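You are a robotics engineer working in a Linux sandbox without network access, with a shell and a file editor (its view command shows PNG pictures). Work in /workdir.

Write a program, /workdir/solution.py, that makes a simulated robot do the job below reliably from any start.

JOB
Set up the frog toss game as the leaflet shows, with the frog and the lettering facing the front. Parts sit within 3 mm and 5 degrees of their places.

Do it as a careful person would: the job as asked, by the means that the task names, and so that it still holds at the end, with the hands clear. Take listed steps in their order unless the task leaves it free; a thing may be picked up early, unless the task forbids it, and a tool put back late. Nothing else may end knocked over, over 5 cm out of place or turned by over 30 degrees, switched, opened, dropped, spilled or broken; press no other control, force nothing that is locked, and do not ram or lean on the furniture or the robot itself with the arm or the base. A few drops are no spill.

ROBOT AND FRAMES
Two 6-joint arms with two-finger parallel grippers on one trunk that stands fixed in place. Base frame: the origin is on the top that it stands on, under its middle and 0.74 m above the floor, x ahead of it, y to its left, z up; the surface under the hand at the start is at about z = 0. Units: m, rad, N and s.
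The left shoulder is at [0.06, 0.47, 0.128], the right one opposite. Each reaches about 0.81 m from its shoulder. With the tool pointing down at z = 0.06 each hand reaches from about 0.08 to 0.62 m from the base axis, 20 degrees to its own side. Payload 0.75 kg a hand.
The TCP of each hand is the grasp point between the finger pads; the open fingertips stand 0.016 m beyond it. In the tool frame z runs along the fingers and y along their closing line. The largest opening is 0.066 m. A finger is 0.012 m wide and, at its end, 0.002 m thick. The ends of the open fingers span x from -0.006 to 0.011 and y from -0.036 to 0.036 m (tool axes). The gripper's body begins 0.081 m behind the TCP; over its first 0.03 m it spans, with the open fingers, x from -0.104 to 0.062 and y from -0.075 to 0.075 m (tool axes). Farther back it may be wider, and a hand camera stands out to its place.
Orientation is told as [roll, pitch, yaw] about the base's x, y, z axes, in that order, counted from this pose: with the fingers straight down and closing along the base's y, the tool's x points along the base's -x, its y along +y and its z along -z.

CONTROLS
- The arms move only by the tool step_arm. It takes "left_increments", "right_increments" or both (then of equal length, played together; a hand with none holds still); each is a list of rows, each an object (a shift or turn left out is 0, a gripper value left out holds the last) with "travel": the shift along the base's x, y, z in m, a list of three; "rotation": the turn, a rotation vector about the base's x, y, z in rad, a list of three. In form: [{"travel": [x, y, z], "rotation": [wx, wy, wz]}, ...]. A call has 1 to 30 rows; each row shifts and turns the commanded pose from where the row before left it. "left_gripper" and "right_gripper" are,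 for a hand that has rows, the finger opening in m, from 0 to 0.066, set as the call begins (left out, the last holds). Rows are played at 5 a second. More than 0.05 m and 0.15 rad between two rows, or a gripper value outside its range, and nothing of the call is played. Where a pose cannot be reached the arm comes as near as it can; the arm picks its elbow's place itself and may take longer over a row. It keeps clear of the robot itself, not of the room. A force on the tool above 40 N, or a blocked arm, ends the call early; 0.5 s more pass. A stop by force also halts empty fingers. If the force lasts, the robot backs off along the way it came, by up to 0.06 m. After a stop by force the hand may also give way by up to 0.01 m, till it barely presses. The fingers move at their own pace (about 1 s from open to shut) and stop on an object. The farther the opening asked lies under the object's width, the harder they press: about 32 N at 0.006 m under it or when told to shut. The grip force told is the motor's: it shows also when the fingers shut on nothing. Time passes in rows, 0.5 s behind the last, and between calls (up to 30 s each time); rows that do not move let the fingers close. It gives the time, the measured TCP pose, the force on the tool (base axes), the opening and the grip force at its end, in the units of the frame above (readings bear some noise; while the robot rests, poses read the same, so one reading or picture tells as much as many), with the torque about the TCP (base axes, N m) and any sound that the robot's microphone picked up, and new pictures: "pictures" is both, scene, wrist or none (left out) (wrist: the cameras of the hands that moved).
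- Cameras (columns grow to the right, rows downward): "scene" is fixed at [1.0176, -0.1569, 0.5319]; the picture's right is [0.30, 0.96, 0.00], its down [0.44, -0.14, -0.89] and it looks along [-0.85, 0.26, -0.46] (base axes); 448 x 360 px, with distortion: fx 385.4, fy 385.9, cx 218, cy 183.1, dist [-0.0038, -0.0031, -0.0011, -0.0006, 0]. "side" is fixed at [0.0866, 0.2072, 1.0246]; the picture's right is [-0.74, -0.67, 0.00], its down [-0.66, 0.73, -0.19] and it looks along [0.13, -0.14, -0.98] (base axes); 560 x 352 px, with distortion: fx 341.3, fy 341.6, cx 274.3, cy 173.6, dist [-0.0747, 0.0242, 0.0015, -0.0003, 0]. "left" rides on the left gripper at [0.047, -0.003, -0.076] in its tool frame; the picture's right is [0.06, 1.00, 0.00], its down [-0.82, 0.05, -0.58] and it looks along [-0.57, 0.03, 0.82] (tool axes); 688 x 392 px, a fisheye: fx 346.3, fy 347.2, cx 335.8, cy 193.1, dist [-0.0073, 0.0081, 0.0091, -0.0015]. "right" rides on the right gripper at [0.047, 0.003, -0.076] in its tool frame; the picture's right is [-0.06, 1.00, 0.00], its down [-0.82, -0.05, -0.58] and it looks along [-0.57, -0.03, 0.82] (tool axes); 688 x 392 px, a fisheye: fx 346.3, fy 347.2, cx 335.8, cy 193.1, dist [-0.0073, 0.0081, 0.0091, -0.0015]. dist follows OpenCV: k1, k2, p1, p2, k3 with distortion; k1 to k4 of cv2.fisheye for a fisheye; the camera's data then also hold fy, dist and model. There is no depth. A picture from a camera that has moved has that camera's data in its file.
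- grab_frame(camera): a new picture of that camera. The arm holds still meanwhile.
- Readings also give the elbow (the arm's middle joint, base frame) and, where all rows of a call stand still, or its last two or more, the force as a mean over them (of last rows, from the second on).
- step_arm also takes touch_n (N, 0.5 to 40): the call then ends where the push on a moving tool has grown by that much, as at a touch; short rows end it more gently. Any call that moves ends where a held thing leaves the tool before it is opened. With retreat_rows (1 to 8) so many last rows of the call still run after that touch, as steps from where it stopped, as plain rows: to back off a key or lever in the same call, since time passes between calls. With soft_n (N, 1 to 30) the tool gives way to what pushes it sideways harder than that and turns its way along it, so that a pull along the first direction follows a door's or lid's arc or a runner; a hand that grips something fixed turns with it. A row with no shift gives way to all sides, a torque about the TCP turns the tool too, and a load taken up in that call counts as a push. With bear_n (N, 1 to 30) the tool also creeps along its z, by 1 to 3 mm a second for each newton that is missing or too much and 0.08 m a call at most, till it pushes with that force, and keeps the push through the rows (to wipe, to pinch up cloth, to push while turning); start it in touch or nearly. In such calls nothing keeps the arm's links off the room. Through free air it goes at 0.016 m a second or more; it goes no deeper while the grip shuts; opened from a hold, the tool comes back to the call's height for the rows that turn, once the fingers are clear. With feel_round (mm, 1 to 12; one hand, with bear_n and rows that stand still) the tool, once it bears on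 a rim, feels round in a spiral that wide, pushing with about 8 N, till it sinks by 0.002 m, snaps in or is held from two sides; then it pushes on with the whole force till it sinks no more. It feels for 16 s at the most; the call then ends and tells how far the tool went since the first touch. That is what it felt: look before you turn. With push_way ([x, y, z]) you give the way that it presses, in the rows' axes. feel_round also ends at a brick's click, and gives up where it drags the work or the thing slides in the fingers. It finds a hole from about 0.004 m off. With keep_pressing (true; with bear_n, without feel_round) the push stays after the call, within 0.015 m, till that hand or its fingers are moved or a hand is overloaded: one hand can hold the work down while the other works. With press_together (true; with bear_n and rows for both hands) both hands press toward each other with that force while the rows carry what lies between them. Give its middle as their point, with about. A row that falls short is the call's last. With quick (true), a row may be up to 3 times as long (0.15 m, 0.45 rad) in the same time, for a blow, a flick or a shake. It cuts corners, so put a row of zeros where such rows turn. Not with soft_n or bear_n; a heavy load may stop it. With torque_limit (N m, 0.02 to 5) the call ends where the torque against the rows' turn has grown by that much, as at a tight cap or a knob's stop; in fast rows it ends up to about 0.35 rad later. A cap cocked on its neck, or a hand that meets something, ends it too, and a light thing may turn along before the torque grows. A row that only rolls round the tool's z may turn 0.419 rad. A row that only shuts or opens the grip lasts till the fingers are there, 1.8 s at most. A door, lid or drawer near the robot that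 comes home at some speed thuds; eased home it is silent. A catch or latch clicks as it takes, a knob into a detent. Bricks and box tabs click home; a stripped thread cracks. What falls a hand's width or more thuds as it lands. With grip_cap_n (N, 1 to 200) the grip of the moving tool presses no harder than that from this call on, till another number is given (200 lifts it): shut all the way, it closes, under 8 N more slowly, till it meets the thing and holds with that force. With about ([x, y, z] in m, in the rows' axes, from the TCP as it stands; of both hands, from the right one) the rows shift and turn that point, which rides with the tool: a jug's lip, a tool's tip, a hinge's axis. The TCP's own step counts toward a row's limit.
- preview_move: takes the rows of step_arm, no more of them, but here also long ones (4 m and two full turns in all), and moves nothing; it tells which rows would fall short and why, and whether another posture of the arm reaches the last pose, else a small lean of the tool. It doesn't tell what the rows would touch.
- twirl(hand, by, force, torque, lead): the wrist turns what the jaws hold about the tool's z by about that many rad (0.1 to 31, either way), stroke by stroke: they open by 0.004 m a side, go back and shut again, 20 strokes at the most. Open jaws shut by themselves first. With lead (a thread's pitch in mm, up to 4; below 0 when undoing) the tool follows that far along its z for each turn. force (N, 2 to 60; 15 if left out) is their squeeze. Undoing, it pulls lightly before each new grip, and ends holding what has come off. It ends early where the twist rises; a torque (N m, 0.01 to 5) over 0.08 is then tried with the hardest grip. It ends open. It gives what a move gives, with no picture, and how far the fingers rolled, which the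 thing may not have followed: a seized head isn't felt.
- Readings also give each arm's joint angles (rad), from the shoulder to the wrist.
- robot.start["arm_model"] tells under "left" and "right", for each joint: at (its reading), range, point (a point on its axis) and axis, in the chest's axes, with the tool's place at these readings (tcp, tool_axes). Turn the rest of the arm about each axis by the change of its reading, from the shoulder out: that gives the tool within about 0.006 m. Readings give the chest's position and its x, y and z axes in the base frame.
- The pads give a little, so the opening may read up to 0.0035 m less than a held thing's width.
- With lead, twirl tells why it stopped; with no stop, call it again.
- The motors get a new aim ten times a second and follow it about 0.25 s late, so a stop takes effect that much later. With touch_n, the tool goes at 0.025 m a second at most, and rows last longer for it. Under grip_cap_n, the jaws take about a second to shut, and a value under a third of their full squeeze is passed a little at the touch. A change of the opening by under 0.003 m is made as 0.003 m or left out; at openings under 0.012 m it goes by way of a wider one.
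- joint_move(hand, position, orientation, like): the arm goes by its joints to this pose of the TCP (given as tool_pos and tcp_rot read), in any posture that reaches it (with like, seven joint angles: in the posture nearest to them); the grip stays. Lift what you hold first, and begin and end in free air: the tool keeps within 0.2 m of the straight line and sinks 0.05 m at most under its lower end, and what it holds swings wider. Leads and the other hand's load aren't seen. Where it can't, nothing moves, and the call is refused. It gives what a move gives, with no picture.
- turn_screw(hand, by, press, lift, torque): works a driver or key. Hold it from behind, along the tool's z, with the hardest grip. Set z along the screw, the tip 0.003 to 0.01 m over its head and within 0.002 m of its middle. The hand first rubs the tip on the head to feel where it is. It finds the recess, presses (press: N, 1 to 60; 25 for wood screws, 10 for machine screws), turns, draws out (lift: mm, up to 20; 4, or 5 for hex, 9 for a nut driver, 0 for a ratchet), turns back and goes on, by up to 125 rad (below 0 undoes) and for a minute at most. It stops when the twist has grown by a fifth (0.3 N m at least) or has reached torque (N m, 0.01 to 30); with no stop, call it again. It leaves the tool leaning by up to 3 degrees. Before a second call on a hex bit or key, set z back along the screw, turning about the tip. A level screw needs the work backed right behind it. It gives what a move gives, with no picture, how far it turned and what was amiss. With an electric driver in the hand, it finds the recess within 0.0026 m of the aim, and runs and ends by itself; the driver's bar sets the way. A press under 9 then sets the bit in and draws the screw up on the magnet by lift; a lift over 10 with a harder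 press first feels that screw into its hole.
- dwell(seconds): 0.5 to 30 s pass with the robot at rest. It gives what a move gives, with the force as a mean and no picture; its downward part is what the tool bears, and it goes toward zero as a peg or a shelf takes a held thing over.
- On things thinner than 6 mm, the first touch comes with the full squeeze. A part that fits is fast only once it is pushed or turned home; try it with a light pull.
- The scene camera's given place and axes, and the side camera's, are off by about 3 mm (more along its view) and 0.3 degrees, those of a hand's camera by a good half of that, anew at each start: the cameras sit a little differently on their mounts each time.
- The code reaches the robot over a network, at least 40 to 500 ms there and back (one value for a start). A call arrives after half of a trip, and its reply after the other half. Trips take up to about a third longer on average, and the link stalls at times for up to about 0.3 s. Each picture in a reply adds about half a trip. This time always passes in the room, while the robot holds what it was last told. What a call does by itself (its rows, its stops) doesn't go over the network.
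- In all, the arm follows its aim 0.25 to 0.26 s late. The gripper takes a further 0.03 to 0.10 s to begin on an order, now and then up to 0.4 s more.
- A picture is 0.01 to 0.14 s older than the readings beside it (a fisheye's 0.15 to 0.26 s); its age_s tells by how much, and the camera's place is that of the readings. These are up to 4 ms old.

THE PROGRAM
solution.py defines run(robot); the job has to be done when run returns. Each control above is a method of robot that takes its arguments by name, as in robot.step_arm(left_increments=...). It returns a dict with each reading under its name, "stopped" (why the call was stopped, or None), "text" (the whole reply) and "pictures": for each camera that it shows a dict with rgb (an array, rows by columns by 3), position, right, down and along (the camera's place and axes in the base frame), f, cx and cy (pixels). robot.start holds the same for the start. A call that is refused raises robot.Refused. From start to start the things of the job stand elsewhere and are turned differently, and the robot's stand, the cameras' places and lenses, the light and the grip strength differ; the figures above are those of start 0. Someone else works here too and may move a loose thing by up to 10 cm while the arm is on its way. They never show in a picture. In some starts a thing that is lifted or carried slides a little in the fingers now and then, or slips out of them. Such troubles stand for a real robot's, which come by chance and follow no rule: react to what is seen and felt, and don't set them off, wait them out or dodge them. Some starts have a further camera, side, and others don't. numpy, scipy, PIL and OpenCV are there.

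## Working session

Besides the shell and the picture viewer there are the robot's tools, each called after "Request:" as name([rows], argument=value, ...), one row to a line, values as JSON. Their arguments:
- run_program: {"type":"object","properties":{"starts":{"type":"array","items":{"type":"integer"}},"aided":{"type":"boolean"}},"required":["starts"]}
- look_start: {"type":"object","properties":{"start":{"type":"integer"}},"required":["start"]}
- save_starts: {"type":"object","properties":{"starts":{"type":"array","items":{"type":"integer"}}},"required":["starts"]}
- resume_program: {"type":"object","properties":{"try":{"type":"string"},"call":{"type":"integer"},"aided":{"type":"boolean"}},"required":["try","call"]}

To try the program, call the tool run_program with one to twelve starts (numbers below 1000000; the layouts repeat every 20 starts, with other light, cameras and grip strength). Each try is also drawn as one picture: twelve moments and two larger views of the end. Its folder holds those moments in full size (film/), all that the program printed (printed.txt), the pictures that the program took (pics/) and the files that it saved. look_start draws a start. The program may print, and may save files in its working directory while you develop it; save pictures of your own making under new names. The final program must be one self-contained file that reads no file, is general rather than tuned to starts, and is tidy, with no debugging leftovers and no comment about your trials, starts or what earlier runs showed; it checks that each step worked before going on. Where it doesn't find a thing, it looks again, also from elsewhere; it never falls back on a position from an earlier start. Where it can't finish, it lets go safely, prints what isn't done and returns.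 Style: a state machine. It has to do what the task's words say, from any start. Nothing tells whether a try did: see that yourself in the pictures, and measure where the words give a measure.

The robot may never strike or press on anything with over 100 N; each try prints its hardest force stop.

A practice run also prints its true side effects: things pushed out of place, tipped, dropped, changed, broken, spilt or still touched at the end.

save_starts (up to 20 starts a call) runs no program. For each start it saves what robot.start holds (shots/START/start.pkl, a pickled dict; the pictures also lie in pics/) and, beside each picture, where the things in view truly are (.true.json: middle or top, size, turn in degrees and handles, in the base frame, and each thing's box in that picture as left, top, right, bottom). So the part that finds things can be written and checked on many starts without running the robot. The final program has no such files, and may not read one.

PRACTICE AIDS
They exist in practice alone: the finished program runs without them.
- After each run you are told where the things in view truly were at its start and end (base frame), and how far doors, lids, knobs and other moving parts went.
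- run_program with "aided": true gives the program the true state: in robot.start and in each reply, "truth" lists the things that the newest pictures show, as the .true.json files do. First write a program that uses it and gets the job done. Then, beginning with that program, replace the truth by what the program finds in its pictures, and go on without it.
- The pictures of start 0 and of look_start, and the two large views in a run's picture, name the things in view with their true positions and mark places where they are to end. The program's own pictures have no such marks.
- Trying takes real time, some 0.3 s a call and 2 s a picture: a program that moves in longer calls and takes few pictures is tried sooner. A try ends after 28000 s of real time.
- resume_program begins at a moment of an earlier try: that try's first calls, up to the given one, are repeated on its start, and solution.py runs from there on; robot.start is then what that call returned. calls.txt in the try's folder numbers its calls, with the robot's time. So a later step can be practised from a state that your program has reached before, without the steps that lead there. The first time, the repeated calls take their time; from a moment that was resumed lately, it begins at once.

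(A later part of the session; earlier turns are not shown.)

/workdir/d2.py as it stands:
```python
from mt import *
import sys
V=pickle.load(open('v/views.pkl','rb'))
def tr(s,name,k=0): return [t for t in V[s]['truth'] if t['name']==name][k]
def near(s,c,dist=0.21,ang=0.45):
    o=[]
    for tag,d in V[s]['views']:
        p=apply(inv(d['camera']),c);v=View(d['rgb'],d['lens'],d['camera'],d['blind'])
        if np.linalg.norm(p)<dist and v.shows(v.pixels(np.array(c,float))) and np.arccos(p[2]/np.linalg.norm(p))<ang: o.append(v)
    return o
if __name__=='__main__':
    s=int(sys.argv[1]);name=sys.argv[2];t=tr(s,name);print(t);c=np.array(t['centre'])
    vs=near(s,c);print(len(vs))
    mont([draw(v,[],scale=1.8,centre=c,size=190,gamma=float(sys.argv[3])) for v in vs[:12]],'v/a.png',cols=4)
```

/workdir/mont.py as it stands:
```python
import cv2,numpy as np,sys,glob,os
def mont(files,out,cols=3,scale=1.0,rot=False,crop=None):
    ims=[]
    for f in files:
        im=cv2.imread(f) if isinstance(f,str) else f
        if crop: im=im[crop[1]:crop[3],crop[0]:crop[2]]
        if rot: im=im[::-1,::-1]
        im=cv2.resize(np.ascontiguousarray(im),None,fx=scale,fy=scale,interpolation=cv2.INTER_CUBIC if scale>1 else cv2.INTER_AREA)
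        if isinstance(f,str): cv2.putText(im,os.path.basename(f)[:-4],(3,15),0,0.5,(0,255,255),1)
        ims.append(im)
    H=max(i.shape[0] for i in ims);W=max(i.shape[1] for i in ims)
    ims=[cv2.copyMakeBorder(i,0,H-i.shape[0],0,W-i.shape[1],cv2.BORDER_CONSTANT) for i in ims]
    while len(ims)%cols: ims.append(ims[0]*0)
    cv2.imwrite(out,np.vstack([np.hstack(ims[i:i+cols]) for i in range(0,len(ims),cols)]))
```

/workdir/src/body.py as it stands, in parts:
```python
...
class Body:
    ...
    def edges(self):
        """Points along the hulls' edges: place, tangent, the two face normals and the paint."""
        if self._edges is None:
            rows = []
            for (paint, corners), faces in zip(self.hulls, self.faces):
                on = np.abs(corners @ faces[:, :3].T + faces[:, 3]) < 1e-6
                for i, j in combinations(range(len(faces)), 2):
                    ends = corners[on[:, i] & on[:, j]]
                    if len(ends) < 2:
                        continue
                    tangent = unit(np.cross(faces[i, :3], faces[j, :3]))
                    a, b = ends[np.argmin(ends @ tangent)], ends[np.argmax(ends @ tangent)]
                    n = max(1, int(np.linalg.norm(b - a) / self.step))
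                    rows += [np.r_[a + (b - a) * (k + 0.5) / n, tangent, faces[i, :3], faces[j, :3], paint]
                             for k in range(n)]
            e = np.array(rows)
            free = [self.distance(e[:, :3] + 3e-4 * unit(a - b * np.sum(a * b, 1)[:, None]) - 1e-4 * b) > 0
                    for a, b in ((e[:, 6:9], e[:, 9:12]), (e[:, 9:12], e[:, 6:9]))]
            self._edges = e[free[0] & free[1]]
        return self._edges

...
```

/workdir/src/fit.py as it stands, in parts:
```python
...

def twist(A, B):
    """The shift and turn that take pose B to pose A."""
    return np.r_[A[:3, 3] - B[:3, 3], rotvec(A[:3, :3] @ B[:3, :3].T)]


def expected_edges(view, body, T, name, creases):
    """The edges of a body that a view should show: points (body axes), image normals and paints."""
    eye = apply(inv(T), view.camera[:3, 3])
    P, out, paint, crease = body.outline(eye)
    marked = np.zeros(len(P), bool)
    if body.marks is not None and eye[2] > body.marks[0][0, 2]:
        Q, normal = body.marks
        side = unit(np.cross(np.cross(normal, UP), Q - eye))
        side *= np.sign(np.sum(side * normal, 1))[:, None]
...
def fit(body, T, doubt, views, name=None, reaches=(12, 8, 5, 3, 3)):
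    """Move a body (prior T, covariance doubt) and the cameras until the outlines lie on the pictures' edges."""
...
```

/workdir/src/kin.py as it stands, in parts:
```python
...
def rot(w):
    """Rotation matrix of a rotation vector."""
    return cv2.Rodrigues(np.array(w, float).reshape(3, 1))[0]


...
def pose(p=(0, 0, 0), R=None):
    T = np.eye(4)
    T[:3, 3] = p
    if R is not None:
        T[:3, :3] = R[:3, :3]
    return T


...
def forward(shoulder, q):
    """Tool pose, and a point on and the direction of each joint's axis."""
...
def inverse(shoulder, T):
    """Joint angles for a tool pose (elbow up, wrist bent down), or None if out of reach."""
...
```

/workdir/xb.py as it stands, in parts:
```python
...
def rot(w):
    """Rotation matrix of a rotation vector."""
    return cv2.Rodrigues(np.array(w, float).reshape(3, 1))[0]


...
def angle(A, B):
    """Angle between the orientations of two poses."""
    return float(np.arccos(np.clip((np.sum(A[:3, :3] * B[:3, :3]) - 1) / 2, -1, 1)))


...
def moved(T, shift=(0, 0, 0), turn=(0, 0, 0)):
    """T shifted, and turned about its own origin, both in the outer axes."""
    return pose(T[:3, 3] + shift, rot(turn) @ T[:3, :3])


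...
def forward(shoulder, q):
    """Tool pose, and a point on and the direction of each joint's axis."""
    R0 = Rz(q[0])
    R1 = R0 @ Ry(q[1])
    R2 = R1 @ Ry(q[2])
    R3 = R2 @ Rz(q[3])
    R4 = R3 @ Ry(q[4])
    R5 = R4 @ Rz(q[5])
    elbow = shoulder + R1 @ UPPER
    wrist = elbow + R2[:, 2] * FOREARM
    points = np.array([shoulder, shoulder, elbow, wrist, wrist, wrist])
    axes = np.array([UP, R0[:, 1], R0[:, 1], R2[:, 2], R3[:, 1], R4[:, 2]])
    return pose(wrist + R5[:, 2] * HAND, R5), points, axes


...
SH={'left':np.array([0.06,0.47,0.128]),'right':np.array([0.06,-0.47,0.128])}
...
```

```bash
cd /workdir && cat > d7.py <<'EOF'
from mt import *
np.set_printoptions(precision=1,suppress=True,linewidth=200)
def grav(h,q):
    T,p,a=forward(SH[h],q);com=[(p[1]+p[2])/2,(p[2]+p[3])/2,p[3]+0.08*T[:3,2]];m=[0.8,0.6,0.8]
    tau=np.zeros(6)
    for j in range(1,6):
        for k in range(3):
            if k>=min(j-1,2): tau[j]+=a[j]@np.cross(com[k]-p[j],[0,0,-9.81*m[k]])
    return tau
for s in (21,42):
  O=pickle.load(open(f'runs/010_start{s}/fr.pkl','rb'))
  for h in SH:
    C=np.array([o[h][0] for o in O]);Q=np.array([(o[h][1]+inverse(SH[h],o[h][2]))/2 for o in O]);E=(Q-C)*1e3;G=np.array([grav(h,q) for q in C]);size=np.array([o[h][5] for o in O])
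    print(s,h,len(O))
    for j in range(6):
        dc=np.r_[0,np.diff(C[:,j])];big=np.abs(dc)>0.05;sg=np.sign(dc)
        X=np.c_[np.ones(len(C)),G[:,j],-sg,-sg*abs(G[:,j])];x=np.linalg.lstsq(X[big],E[big,j],rcond=1e-6)[0];r=E[:,j]-X@x
        mid=X[:,:2]@x[:2];f=x[2]+x[3]*abs(G[:,j])
        # play model prediction
        pred=np.clip(np.r_[Q[0,j],Q[:-1,j]]*1e3-C[:,j]*1e3,mid-f,mid+f);e=E[:,j]-pred;mv=np.abs(np.r_[0,np.diff(Q[:,j])])>0.001
        stuck=(~mv)
        print('  j',j,'coef',x,'G',G[:,j].mean().round(1),'rms big %.1f'%r[big].std(),'| play rms by size',[round(e[size==z][1:].std(),1) for z in(0.05,0.015,0.005)],'max stuck/f %.2f'%np.percentile(np.abs((E[:,j]-mid)/f)[stuck],95),'moved: lag/f',np.percentile((-(E[:,j]-mid)*np.sign(np.r_[0,np.diff(Q[:,j])])/f)[mv&~big],[10,50,90]))
EOF
python d7.py
```

```text
21 left 200
  j 0 coef [9.7 0.  0.6 0. ] G 0.0 rms big 15.5 | play rms by size [np.float64(17.2), np.float64(18.7), np.float64(10.2)] max stuck/f 23.40 moved: lag/f [-21.7   6.2  24. ]
  j 1 coef [1.8 2.9 2.  1.9] G 1.9 rms big 3.1 | play rms by size [np.float64(3.3), np.float64(2.3), np.float64(1.9)] max stuck/f 1.45 moved: lag/f [-0.4  0.8  1.5]
  j 2 coef [-5.8  4.2 13.4 -1.5] G 2.9 rms big 4.7 | play rms by size [np.float64(5.5), np.float64(3.1), np.float64(2.1)] max stuck/f 1.17 moved: lag/f [-0.2  0.7  1.3]
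  j 3 coef [ -6.8  19.5   7.1 -15.6] G -0.1 rms big 9.7 | play rms by size [np.float64(14.3), np.float64(13.9), np.float64(7.2)] max stuck/f 17.16 moved: lag/f [-3.6  0.1  4.7]
  j 4 coef [0.1 5.6 1.1 5.6] G 0.2 rms big 5.1 | play rms by size [np.float64(5.5), np.float64(5.1), np.float64(3.0)] max stuck/f 3.69 moved: lag/f [-2.2  0.1  2.6]
  j 5 coef [ 7.   0.   4.5 -0. ] G -0.0 rms big 8.7 | play rms by size [np.float64(8.4), np.float64(10.3), np.float64(4.5)] max stuck/f 2.57 moved: lag/f [-1.   0.5  2.5]
21 right 200
  j 0 coef [4.3 0.  5.5 0. ] G 0.0 rms big 4.1 | play rms by size [np.float64(3.9), np.float64(3.8), np.float64(2.6)] max stuck/f 1.40 moved: lag/f [-0.5  0.8  1.8]
  j 1 coef [-2.3  3.   2.2  2. ] G 2.6 rms big 3.9 | play rms by size [np.float64(3.8), np.float64(2.9), np.float64(2.3)] max stuck/f 1.22 moved: lag/f [0.  0.7 1.4]
  j 2 coef [7.3 2.5 4.6 1.2] G 2.9 rms big 7.1 | play rms by size [np.float64(5.8), np.float64(4.5), np.float64(2.9)] max stuck/f 1.30 moved: lag/f [-0.2  0.7  1.5]
  j 3 coef [-1.8 14.4  3.1 -0.3] G 0.3 rms big 3.3 | play rms by size [np.float64(3.7), np.float64(4.0), np.float64(2.9)] max stuck/f 2.10 moved: lag/f [-1.2  0.7  2.1]
  j 4 coef [-0.3 12.3  4.1 -6.1] G 0.2 rms big 4.2 | play rms by size [np.float64(4.7), np.float64(4.0), np.float64(3.7)] max stuck/f 4.24 moved: lag/f [-2.   0.7  3.5]
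  j 5 coef [3.8 0.  5.8 0. ] G 0.0 rms big 4.7 | play rms by size [np.float64(4.2), np.float64(4.1), np.float64(2.9)] max stuck/f 1.75 moved: lag/f [-0.5  0.4  1.5]
42 left 200
  j 0 coef [3.7 0.  7.2 0. ] G 0.0 rms big 15.3 | play rms by size [np.float64(24.7), np.float64(19.4), np.float64(9.4)] max stuck/f 1.95 moved: lag/f [-2.   0.6  1.7]
  j 1 coef [0.9 2.9 2.4 1.6] G 1.9 rms big 3.7 | play rms by size [np.float64(3.4), np.float64(2.8), np.float64(2.5)] max stuck/f 1.36 moved: lag/f [-0.4  0.9  1.6]
  j 2 coef [0.4 2.2 8.3 0.5] G 2.9 rms big 5.0 | play rms by size [np.float64(4.4), np.float64(3.5), np.float64(2.8)] max stuck/f 0.94 moved: lag/f [-0.1  0.7  1.4]
  j 3 coef [-2.2 22.9  2.7 -5.1] G -0.1 rms big 8.7 | play rms by size [np.float64(18.9), np.float64(16.4), np.float64(8.8)] max stuck/f 76.84 moved: lag/f [-7.1  0.2  6.7]
  j 4 coef [-0.3 11.9  3.5 -5.7] G 0.2 rms big 5.0 | play rms by size [np.float64(4.8), np.float64(5.5), np.float64(4.0)] max stuck/f 5.14 moved: lag/f [-4.2  0.4  5.4]
  j 5 coef [ 6.6  0.   3.1 -0. ] G -0.0 rms big 14.0 | play rms by size [np.float64(15.8), np.float64(11.1), np.float64(6.6)] max stuck/f 3.01 moved: lag/f [-1.2  1.4  4.3]
42 right 200
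  j 0 coef [5.1 0.  5.9 0. ] G 0.0 rms big 6.8 | play rms by size [np.float64(5.0), np.float64(3.9), np.float64(3.2)] max stuck/f 1.56 moved: lag/f [-0.3  0.8  1.8]
  j 1 coef [-2.9  3.2  2.8  1.6] G 2.6 rms big 5.0 | play rms by size [np.float64(3.3), np.float64(2.8), np.float64(1.8)] max stuck/f 1.20 moved: lag/f [0.1 0.8 1.4]
  j 2 coef [29.8 -5.5  8.8 -0.4] G 2.9 rms big 7.5 | play rms by size [np.float64(5.7), np.float64(4.8), np.float64(3.0)] max stuck/f 1.62 moved: lag/f [-0.3  0.8  1.8]
  j 3 coef [-2.6 13.5  1.1  5. ] G 0.3 rms big 5.5 | play rms by size [np.float64(4.2), np.float64(3.9), np.float64(3.7)] max stuck/f 3.48 moved: lag/f [-1.4  0.7  2.9]
  j 4 coef [  0.5  12.1   4.4 -11.2] G 0.2 rms big 5.7 | play rms by size [np.float64(4.9), np.float64(4.6), np.float64(3.7)] max stuck/f 4.45 moved: lag/f [-3.3  0.3  9.2]
  j 5 coef [3.9 0.  5.8 0. ] G 0.0 rms big 5.0 | play rms by size [np.float64(4.0), np.float64(3.3), np.float64(2.8)] max stuck/f 1.59 moved: lag/f [-0.6  0.5  1.4]
```

```bash
cd /workdir && cat > d7.py <<'EOF'
from mt import *
np.set_printoptions(precision=1,suppress=True,linewidth=200)
def grav(h,q):
    T,p,a=forward(SH[h],q);com=[(p[1]+p[2])/2,(p[2]+p[3])/2,p[3]+0.08*T[:3,2]];m=[0.8,0.6,0.8]
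    tau=np.zeros(6)
    for j in range(1,6):
        for k in range(3):
            if k>=min(j-1,2): tau[j]+=a[j]@np.cross(com[k]-p[j],[0,0,-9.81*m[k]])
    return tau
for s in (21,42):
  O=pickle.load(open(f'runs/010_start{s}/fr.pkl','rb'))
  for h in SH:
    C0=np.array([o[h][0] for o in O]);Q=np.array([(o[h][1]+inverse(SH[h],o[h][2]))/2 for o in O]);G=np.array([grav(h,q) for q in C0]);size=np.array([o[h][5] for o in O])
    Ts=[forward(SH[h],q)[0] for q in C0]
    def model(x):
        C=np.array([inverse(SH[h],pose(T[:3,3]+x[:3]/1e3,T[:3,:3]@rot(x[3:6]/1e3))) for T in Ts]);E=(Q-C)*1e3
        mid=x[6:12]+x[12:18]*G;f=x[18:24]+x[24:30]*abs(G)
        pred=np.clip((np.r_[Q[:1],Q[:-1]]-C)*1e3,mid-f,mid+f);return E,mid,f,pred
    def res(x):
        E,mid,f,pred=model(x);return np.r_[(E-pred)[1:].ravel(),x[:6]/5,x[6:12]/2,x[12:18]/10,x[24:]/3]
    r=least_squares(res,np.r_[np.zeros(18),np.ones(6)*5,np.zeros(6)]);x=r.x;E,mid,f,pred=model(x)
    print(s,h,'cart',x[:6],'\n bias',x[6:12],'sag',x[12:18],'f',x[18:24],'fG',x[24:])
    for z in (.3,.05,.015,.005): print('   ',z,(E-pred)[size==z][1:].std(0))
    if h=='right':
        for j in (0,1,2,4):
            print('  j',j,'cmd',(np.diff(C0[:,j])*1e3)[41:56]);print('     mov',(np.diff(Q[:,j])*1e3)[41:56]);print('     err',(E-mid)[42:57,j])
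EOF
python d7.py
```

```text
21 left cart [ 0.8  0.  -0.1 -2.9  0.3  2.3] 
 bias [ 2.4 -1.4  4.1 -2.7 -0.5  0.3] sag [ 0.   2.8  2.1 11.8  8.2 -0. ] f [3.9 1.9 5.4 4.7 1.6 4.5] fG [ 0.   2.   0.9 -2.8  0.7  0. ]
    0.3 [8.9 3.4 5.6 7.5 3.6 5.8]
    0.05 [11.1  3.2  5.   9.2  4.9  5.2]
    0.015 [11.1  2.2  2.8 10.   3.8  6.4]
    0.005 [10.4  1.7  2.2  8.9  2.9  5. ]
21 right cart [-1.4 -0.2 -0.4  0.3  1.9  0.1] 
 bias [-0.4  0.2  0.1 -1.5 -0.4  0. ] sag [-0.   3.4  3.3 13.9  9.7 -0. ] f [6.1 2.2 0.7 2.  3.  5. ] fG [ 0.   1.7  2.2  1.9 -1.1  0. ]
    0.3 [3.6 3.7 6.3 3.2 3.5 4.3]
    0.05 [2.5 3.2 5.4 2.5 3.3 3.8]
    0.015 [3.1 2.7 4.1 2.9 3.2 3.6]
    0.005 [1.8 2.  2.9 2.6 3.3 2.7]
  j 0 cmd [ -3.1 -64.6  11.2  -7.4  -0.4   3.5 -56.7 -53.4 -46.   -8.3   4.5 -11.6   1.7   4.5 119.2]
     mov [ -2.  -64.7   0.1   0.3   0.   -0.2 -48.8 -52.6 -48.6  -8.8  -1.4  -2.4  -1.2   0.1 113.8]
     err [ 6.1  6.2 -4.9  2.8  3.1 -0.5  7.3  9.3  6.9  6.4  0.5  9.9  6.9  2.5 -9. ]
  j 1 cmd [ -29.8    5.1    2.4  -13.4    2.3    4.3  -76.3  200.4    8.7  -69.2   17.3   11.4   -1.4   11.  -523. ]
     mov [ -34.2    1.     1.5   -4.2    0.1    0.1  -71.2  186.5   10.2  -59.4    3.9    8.5    5.6    6.6 -518.7]
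     err [  6.1   2.1   1.1  10.6   8.3   4.   10.5  -7.   -5.7   5.3  -8.4 -11.4  -4.5  -9.1   4.7]
  j 2 cmd [ -34.5  -36.8   25.7   -8.    -0.3   11.1  201.6  -90.   -30.6   33.5   26.3  -13.8   -5.8    3.7 -131.5]
     mov [ -10.7  -42.1    9.3    0.8   -0.6    2.4  195.1  -65.   -33.    19.9   20.7    2.8   -1.3   -0.  -129.7]
     err [ 11.8   6.2 -10.1  -1.3  -1.6 -10.3 -16.9   8.4   5.7  -7.7 -13.2   3.2   7.7   4.1   7.1]
  j 4 cmd [  35.4   -1.5    7.8   -1.8   -5.     6.  -131.6  228.4  -56.5   22.9  -13.    -3.5   -1.6  -13.3 -427.5]
     mov [  28.2   -0.6   10.4   -0.2    0.3   -0.5 -124.6  214.1  -47.2   13.7   -4.3   -5.2   -1.   -13.7 -425.9]
     err [-4.  -2.9 -0.2  1.2  6.5  0.1  7.  -4.3  4.6 -4.7  4.2  2.5  3.   2.6 -4.5]
42 left cart [-0.1  0.8 -0.4 -7.1  0.5  1.8] 
 bias [ 1.4 -0.9  8.4 -0.9 -3.5  0.4] sag [ 0.   3.1  0.3 11.4  4.4  0. ] f [5.2 2.8 7.9 5.4 2.7 4.5] fG [ 0.   1.7  0.6 -7.2 -2.6  0. ]
    0.3 [7.3 3.4 5.1 6.1 4.2 6.3]
    0.05 [12.4  3.6  4.8 10.4  4.5  7.5]
    0.015 [10.   2.9  4.   8.5  4.5  5. ]
    0.005 [ 9.4  2.9  2.8 10.2  3.9  5.6]
42 right cart [-1.7 -0.5 -1.2  2.6  1.6 -0.6] 
 bias [-0.1  1.2  2.9 -1.9 -0.5 -0.1] sag [0.  3.5 1.3 9.9 8.  0. ] f [6.6 2.1 5.6 1.5 2.4 5.2] fG [ 0.   1.7  0.7  5.  -1.2  0. ]
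    0.3 [5.3 4.1 6.5 4.6 4.4 5.2]
    0.05 [4.2 3.3 5.3 3.  3.8 3.8]
    0.015 [2.3 2.5 3.9 2.7 2.9 3.3]
    0.005 [2.2 2.  3.  3.1 3.6 2.8]
  j 0 cmd [ -3.1 -64.6  11.2  -7.4  -0.4   3.5 -56.7 -53.4 -46.   -8.3   4.5 -11.6   1.7   4.5 119.2]
     mov [ -4.3 -62.    0.7  -1.4  -0.3   1.4 -49.2 -53.8 -47.   -8.8   0.3 -10.3  -1.2   0.7 107.9]
     err [  4.7   7.7  -2.9   3.1   3.2   1.2   8.5   9.2   8.4   7.9   3.6   5.    2.1  -1.7 -18.4]
  j 1 cmd [ -29.8    5.1    2.4  -13.4    2.3    4.3  -76.3  200.4    8.7  -69.2   17.3   11.4   -1.4   11.  -523. ]
     mov [ -34.2    2.3   -0.4   -4.1   -0.5   -0.3  -68.4  184.7    7.9  -52.1    3.9   13.3    0.    10.2 -516.9]
     err [  3.2   0.7  -2.2   7.4   4.5  -0.3   9.  -10.9 -11.9   6.5  -7.3  -5.6  -4.2  -5.3  12.1]
  j 2 cmd [ -34.5  -36.8   25.7   -8.    -0.3   11.1  201.6  -90.   -30.6   33.5   26.3  -13.8   -5.8    3.7 -131.5]
     mov [ -14.6  -39.6    5.5    4.1   -1.2    7.7  195.5  -65.6  -29.7    5.2   28.2    0.    -1.    -2.1 -132.6]
     err [ 11.6   8.5 -11.6   0.4  -0.4  -3.8  -9.5  14.1  14.9 -13.4 -11.5   2.2   7.1   1.4   2.4]
  j 4 cmd [  35.4   -1.5    7.8   -1.8   -5.     6.  -131.6  228.4  -56.5   22.9  -13.    -3.5   -1.6  -13.3 -427.5]
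     mov [  27.5    4.1    5.2    1.7   -2.9   -1.5 -123.6  214.4  -45.9   24.6  -17.     1.5   -3.2   -9.6 -430.8]
     err [-6.8 -1.  -3.5 -0.2  1.9 -5.5  2.2 -8.3  1.8  3.5 -0.3  4.7  3.1  6.7 -5.7]
```

```bash
cd /workdir && ls -la --time-style=full-iso runs/010_start21 runs/010_start42 | head -20; ls -la --time-style=full-iso x7.py
cat >> d7.py <<'EOF'
    if h=='left':
        r=np.array([np.hypot(*(forward(SH[h],q)[1][3]-SH[h])[:2]) for q in C0]);e=abs(E-pred)[:,0]
        for a,b in((0,.05),(.05,.1),(.1,.15),(.15,.2),(.2,.3),(.3,.6)):
            k=(r>a)&(r<=b)
            if k.any():print('   r',a,b,k.sum(),e[k].mean().round(1),'q4',C0[k,4].min().round(2))
EOF
python d7.py | grep ' r '
```

```text
runs/010_start21:
total 1628
drwxr-xr-x  4 agent agent    4096 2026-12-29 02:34:29.325461569 +0000 .
drwxr-xr-x 15 agent agent    4096 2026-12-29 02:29:27.553448840 +0000 ..
-rw-r--r--  1 agent agent    4091 1970-01-01 00:00:00.000000000 +0000 calls.txt
drwxr-xr-x  2 agent agent    4096 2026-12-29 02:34:29.233461565 +0000 film
-rw-r--r--  1 agent agent 1479775 1970-01-01 00:00:00.000000000 +0000 film.png
-rw-r--r--  1 agent agent  146151 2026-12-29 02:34:18.626501798 +0000 fr.pkl
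drwxr-xr-x  2 agent agent    4096 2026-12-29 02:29:27.819403507 +0000 pics
-rw-r--r--  1 agent agent     451 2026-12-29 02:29:30.569448967 +0000 printed.txt
-rw-r--r--  1 agent agent   10217 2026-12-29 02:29:27.453395185 +0000 solution.py

runs/010_start42:
total 1696
drwxr-xr-x  4 agent agent    4096 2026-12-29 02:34:06.909460623 +0000 .
drwxr-xr-x 15 agent agent    4096 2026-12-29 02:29:27.553448840 +0000 ..
-rw-r--r--  1 agent agent    4084 1970-01-01 00:00:00.000000000 +0000 calls.txt
drwxr-xr-x  2 agent agent    4096 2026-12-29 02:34:06.837460620 +0000 film
-rw-r--r--  1 agent agent 1552311 1970-01-01 00:00:00.000000000 +0000 film.png
-rw-r--r--  1 agent agent  146151 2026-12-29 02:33:55.845460156 +0000 fr.pkl
-rw-r--r-- 1 agent agent 1434 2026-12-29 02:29:10.163573198 +0000 x7.py
   r 0 0.05 17 25.3 q4 1.56
   r 0.05 0.1 23 8.4 q4 1.52
   r 0.1 0.15 24 3.3 q4 1.4
   r 0.15 0.2 31 2.7 q4 1.12
   r 0.2 0.3 93 2.6 q4 0.71
   r 0.3 0.6 12 1.9 q4 1.4
   r 0 0.05 17 25.1 q4 1.56
   r 0.05 0.1 23 7.3 q4 1.52
   r 0.1 0.15 24 4.3 q4 1.4
   r 0.15 0.2 31 3.6 q4 1.12
   r 0.2 0.3 93 2.8 q4 0.71
   r 0.3 0.6 12 2.0 q4 1.4
```

```bash
cd /workdir && cp src/kin.py v/kin_old.py && cat > src/kin.py <<'EOF'
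"""Sets up the frog toss game with two arms and their hand cameras.

The hands look over the desk, and the arms are calibrated on the game table. Then each part goes
through the same states: find, pick, hand over if need be, carry, insert, release, check.
All poses are 4 x 4 matrices in the base frame, in metres, unless said otherwise.
"""
from functools import lru_cache
from itertools import combinations

import cv2
import numpy as np
from scipy.optimize import least_squares
from scipy.spatial import ConvexHull
from scipy.spatial.transform import Rotation


# ---------------------------------------------------------------- poses, one or many at a time

UP = np.array([0.0, 0.0, 1.0])
TOOL_DOWN = np.diag([-1.0, 1.0, -1.0])


def norm(v):
    return np.linalg.norm(v, axis=-1)


def unit(v):
    v = np.asarray(v, float)
    return v / np.maximum(norm(v), 1e-12)[..., None]


def rot(w):
    """Rotation matrix of a rotation vector."""
    return Rotation.from_rotvec(np.array(w, float)).as_matrix()


def rotvec(R):
    return Rotation.from_matrix(R[..., :3, :3]).as_rotvec()


def angle(A, B):
    """Angle between the orientations of two poses."""
    return np.arccos(np.clip((np.sum(A[..., :3, :3] * B[..., :3, :3], axis=(-1, -2)) - 1) / 2, -1, 1))


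def about(axis, a):
    i, j = (axis + 1) % 3, (axis + 2) % 3
    R = np.zeros(np.shape(a) + (3, 3))
    R[..., axis, axis] = 1
    R[..., i, i] = R[..., j, j] = np.cos(a)
    R[..., j, i] = np.sin(a)
    R[..., i, j] = -np.sin(a)
    return R


def Rx(a):
    return about(0, a)


def Ry(a):
    return about(1, a)


def Rz(a):
    return about(2, a)


def pose(p=(0, 0, 0), R=np.eye(3)):
    T = np.zeros(np.broadcast_shapes(np.shape(p)[:-1], R.shape[:-2]) + (4, 4))
    T[..., :3, :3], T[..., :3, 3], T[..., 3, 3] = R[..., :3, :3], p, 1
    return T


def inv(T):
    R = np.swapaxes(T[..., :3, :3], -1, -2)
    return pose(-(R @ T[..., :3, 3:])[..., 0], R)


def apply(T, P):
    """Points P carried by T; many poses give one set of points each."""
    P = np.asarray(P, float)
    shift = T[..., :3, 3] if P.ndim == 1 else T[..., None, :3, 3]
    return P @ np.swapaxes(T[..., :3, :3], -1, -2) + shift


def moved(T, shift=(0, 0, 0), turn=(0, 0, 0)):
    """T shifted, and turned about its own origin, both in the outer axes."""
    return pose(T[..., :3, 3] + shift, rot(turn) @ T[..., :3, :3])


def twist(A, B):
    """The shift and turn that take pose B to pose A."""
    return np.r_[A[:3, 3] - B[:3, 3], rotvec(A[:3, :3] @ B[:3, :3].T)]


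def between(A, B, t):
    """The pose at share t of the straight way from A to B."""
    d = np.multiply.outer(t, twist(B, A))
    return moved(A, d[..., :3], d[..., 3:])


def yaw_of(T):
    return float(np.arctan2(T[1, 0], T[0, 0]))


def flat(x, y, yaw, z=0.0):
    return pose((x, y, z), Rz(yaw))


def grid(*axes):
    """Every combination of the values, as one flat array per axis."""
    return [a.ravel() for a in np.meshgrid(*axes, indexing="ij")]


# ---------------------------------------------------------------- arm kinematics

UPPER = np.array([0.05955, 0.0, 0.3])
FOREARM = 0.3
HAND = 0.1998


def forward(shoulder, q):
    """Tool pose, and a point on and the direction of each joint's axis."""
    R0 = Rz(q[..., 0])
    R1 = R0 @ Ry(q[..., 1])
    R2 = R1 @ Ry(q[..., 2])
    R3 = R2 @ Rz(q[..., 3])
    R5 = R3 @ Ry(q[..., 4]) @ Rz(q[..., 5])
    elbow = shoulder + R1 @ UPPER
    wrist = elbow + R2[..., 2] * FOREARM
    shoulder = np.broadcast_to(shoulder, elbow.shape)
    points = np.stack([shoulder, shoulder, elbow, wrist, wrist, wrist], -2)
    axes = np.stack([R0[..., 2], R0[..., 1], R0[..., 1], R2[..., 2], R3[..., 1], R5[..., 2]], -2)
    return pose(wrist + R5[..., 2] * HAND, R5), points, axes


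def inverse(shoulder, T):
    """Joint angles for a tool pose, with the elbow up; the arm is stretched where it can't reach."""
    w = T[..., :3, 3] - HAND * T[..., :3, 2] - shoulder
    upper, lean = norm(UPPER), np.arctan2(UPPER[0], UPPER[2])
    bend = np.arccos(np.clip((norm(w) ** 2 - upper ** 2 - FOREARM ** 2) / (2 * upper * FOREARM), -1, 1))
    q0 = np.arctan2(w[..., 1], w[..., 0])
    q1 = (np.arctan2(norm(w[..., :2]), w[..., 2]) - lean
          - np.arctan2(FOREARM * np.sin(bend), upper + FOREARM * np.cos(bend)))
    q2 = bend + lean
    M = np.swapaxes(Rz(q0) @ Ry(q1 + q2), -1, -2) @ T[..., :3, :3]
    return np.stack([q0, q1, q2, np.arctan2(M[..., 1, 2], M[..., 0, 2]),
                     np.arccos(np.clip(M[..., 2, 2], -1, 1)), np.arctan2(M[..., 2, 1], -M[..., 2, 0])], -1)


def gravity(q):
    """Roughly the torque that the arm's own weight puts on each joint."""
    T, points, axes = forward(np.zeros(3), q)
    masses = [(0.8, points[2] / 2), (0.6, (points[2] + points[3]) / 2), (0.8, points[3] + 0.08 * T[:3, 2])]
    torque = np.zeros(6)
    for k, (mass, centre) in enumerate(masses):
        borne_by = np.arange(6) <= (1, 2, 5)[k]
        torque += borne_by * np.sum(axes * np.cross(centre - points, -9.81 * mass * UP), 1)
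    return torque
EOF
python - <<'EOF'
s=open('/workdir/src/fit.py').read()
i=s.index('def twist(A, B):');j=s.index('def expected_edges')
s=s[:i]+s[j:]
open('/workdir/src/fit.py','w').write(s)
for f in ('fit','body','cam'):
    s=open(f'/workdir/src/{f}.py').read()
    import re
    s=re.sub(r'np\.linalg\.norm\(([^()]*(?:\([^()]*\))?[^()]*), axis=-?1\)',r'norm(\1)',s)
    s=s.replace('np.linalg.norm(b - a)','norm(b - a)')
    open(f'/workdir/src/{f}.py','w').write(s)
EOF
grep -n "linalg.norm" src/*.py | cut -c1-160; cat >> src/x_base.py <<'EOF'
JOINT_LOW = np.array([-3.05, -1.81, 0.035, -3.05, -1.83, -3.05])
JOINT_HIGH = np.array([3.05, 1.22, 3.10, 3.05, 2.19, 3.05])
EOF
python m_hoop.py; python - <<'EOF'
import pickle
d=pickle.load(open('/workdir/shots/0/start.pkl','rb'));print([k for k in d]);print({k:(v if k!='rgb' else v.shape) for k,v in d['pictures']['left'].items()}); print(d['arm_model']['right'])
EOF
```

```text
src/body.py:69:            n = int(2 * np.pi * np.linalg.norm(A) / np.sqrt(3) / self.step)
src/kin.py:24:    return np.linalg.norm(v, axis=-1)
src/x_base.py:20:        n=int(max(1,np.ceil(np.linalg.norm(T[:3,3]-s.C[:3,3])/v),np.ceil(np.abs(q1-q0)[3:].sum()/0.13)))
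{'name': 'hoop', 'centre': [0.405, -0.296, 0.038], 'size': [0.056, 0.014, 0.058], 'yaw': -88.0, 'tilt': 0, 'foot_top_z': [0.009, 0.067]}
{'name': 'hoop', 'centre': [0.349, -0.312, 0.038], 'size': [0.056, 0.014, 0.058], 'yaw': -93.0, 'tilt': 0, 'foot_top_z': [0.009, 0.067], 'box': [297, 295, 321, 352]}
share [0.71 0.82] 0.77
ro=27.94, ri=20.13, h=15.82, t=6.93
[ 404.75 -296.37   25.68] -88.39674947529258
[ 350.95 -311.5    24.05] -93.19558254481528
[-27.93  -6.93 -14.  ] [27.93  6.93 43.75]
['stopped', 'text', 'time', 'left_tool_pos', 'left_tcp_rot', 'left_wrist_force', 'left_ft_torque', 'left_opening', 'left_finger_force', 'left_joint angles', 'left_elbow', 'right_tool_pos', 'right_tcp_rot', 'right_wrist_force', 'right_ft_torque', 'right_opening', 'right_finger_force', 'right_joint angles', 'right_elbow', 'chest position', 'chest axes', 'pictures', 'arm_model']
{'position': array([0.293 , 0.091 , 0.3138]), 'right': array([-0.0541,  0.9984,  0.0175]), 'down': array([0.8237, 0.0348, 0.5659]), 'along': array([ 0.5644,  0.0451, -0.8243]), 'f': 346.3, 'cx': 335.8, 'cy': 193.1, 'fy': 347.2, 'dist': array([-0.0073,  0.0081,  0.0091, -0.0015]), 'model': 'fisheye', 'age_s': 0.186, 'rgb': (392, 688, 3)}
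{'at': [0.89797, 0.24766, 0.0, 1.21143, 0.00244, 1.70449, 0.89204], 'range': [[-3.05433, 3.05433], [-1.81514, 1.22173], [0.0, 0.0], [0.03491, 3.10669], [-3.05433, 3.05433], [-1.8326, 2.19911], [-3.05433, 3.05433]], 'point': [[0.06, -0.47, -0.048], [0.06, -0.47, 0.0], [0.06, -0.47, 0.0], [0.1418, -0.3673, 0.2763], [0.2657, -0.2119, 0.2986], [0.3276, -0.1342, 0.3097], [0.326, -0.1358, 0.205]], 'axis': [[0.0, 0.0, 1.0], [-0.7821, 0.6232, 0.0], [0.0, 0.0, 0.0], [-0.7821, 0.6232, 0.0], [0.6193, 0.7772, 0.1115], [-0.7822, 0.623, 0.0024], [-0.0156, -0.0157, -0.9998]], 'slides': [False, False, False, False, False, False, False], 'tcp': [0.3246, -0.1373, 0.11], 'tool_axes': [[-0.9999, -0.0054, 0.0149], [-0.0056, 0.9999, -0.0156], [-0.0148, -0.0157, -0.9998]]}
```

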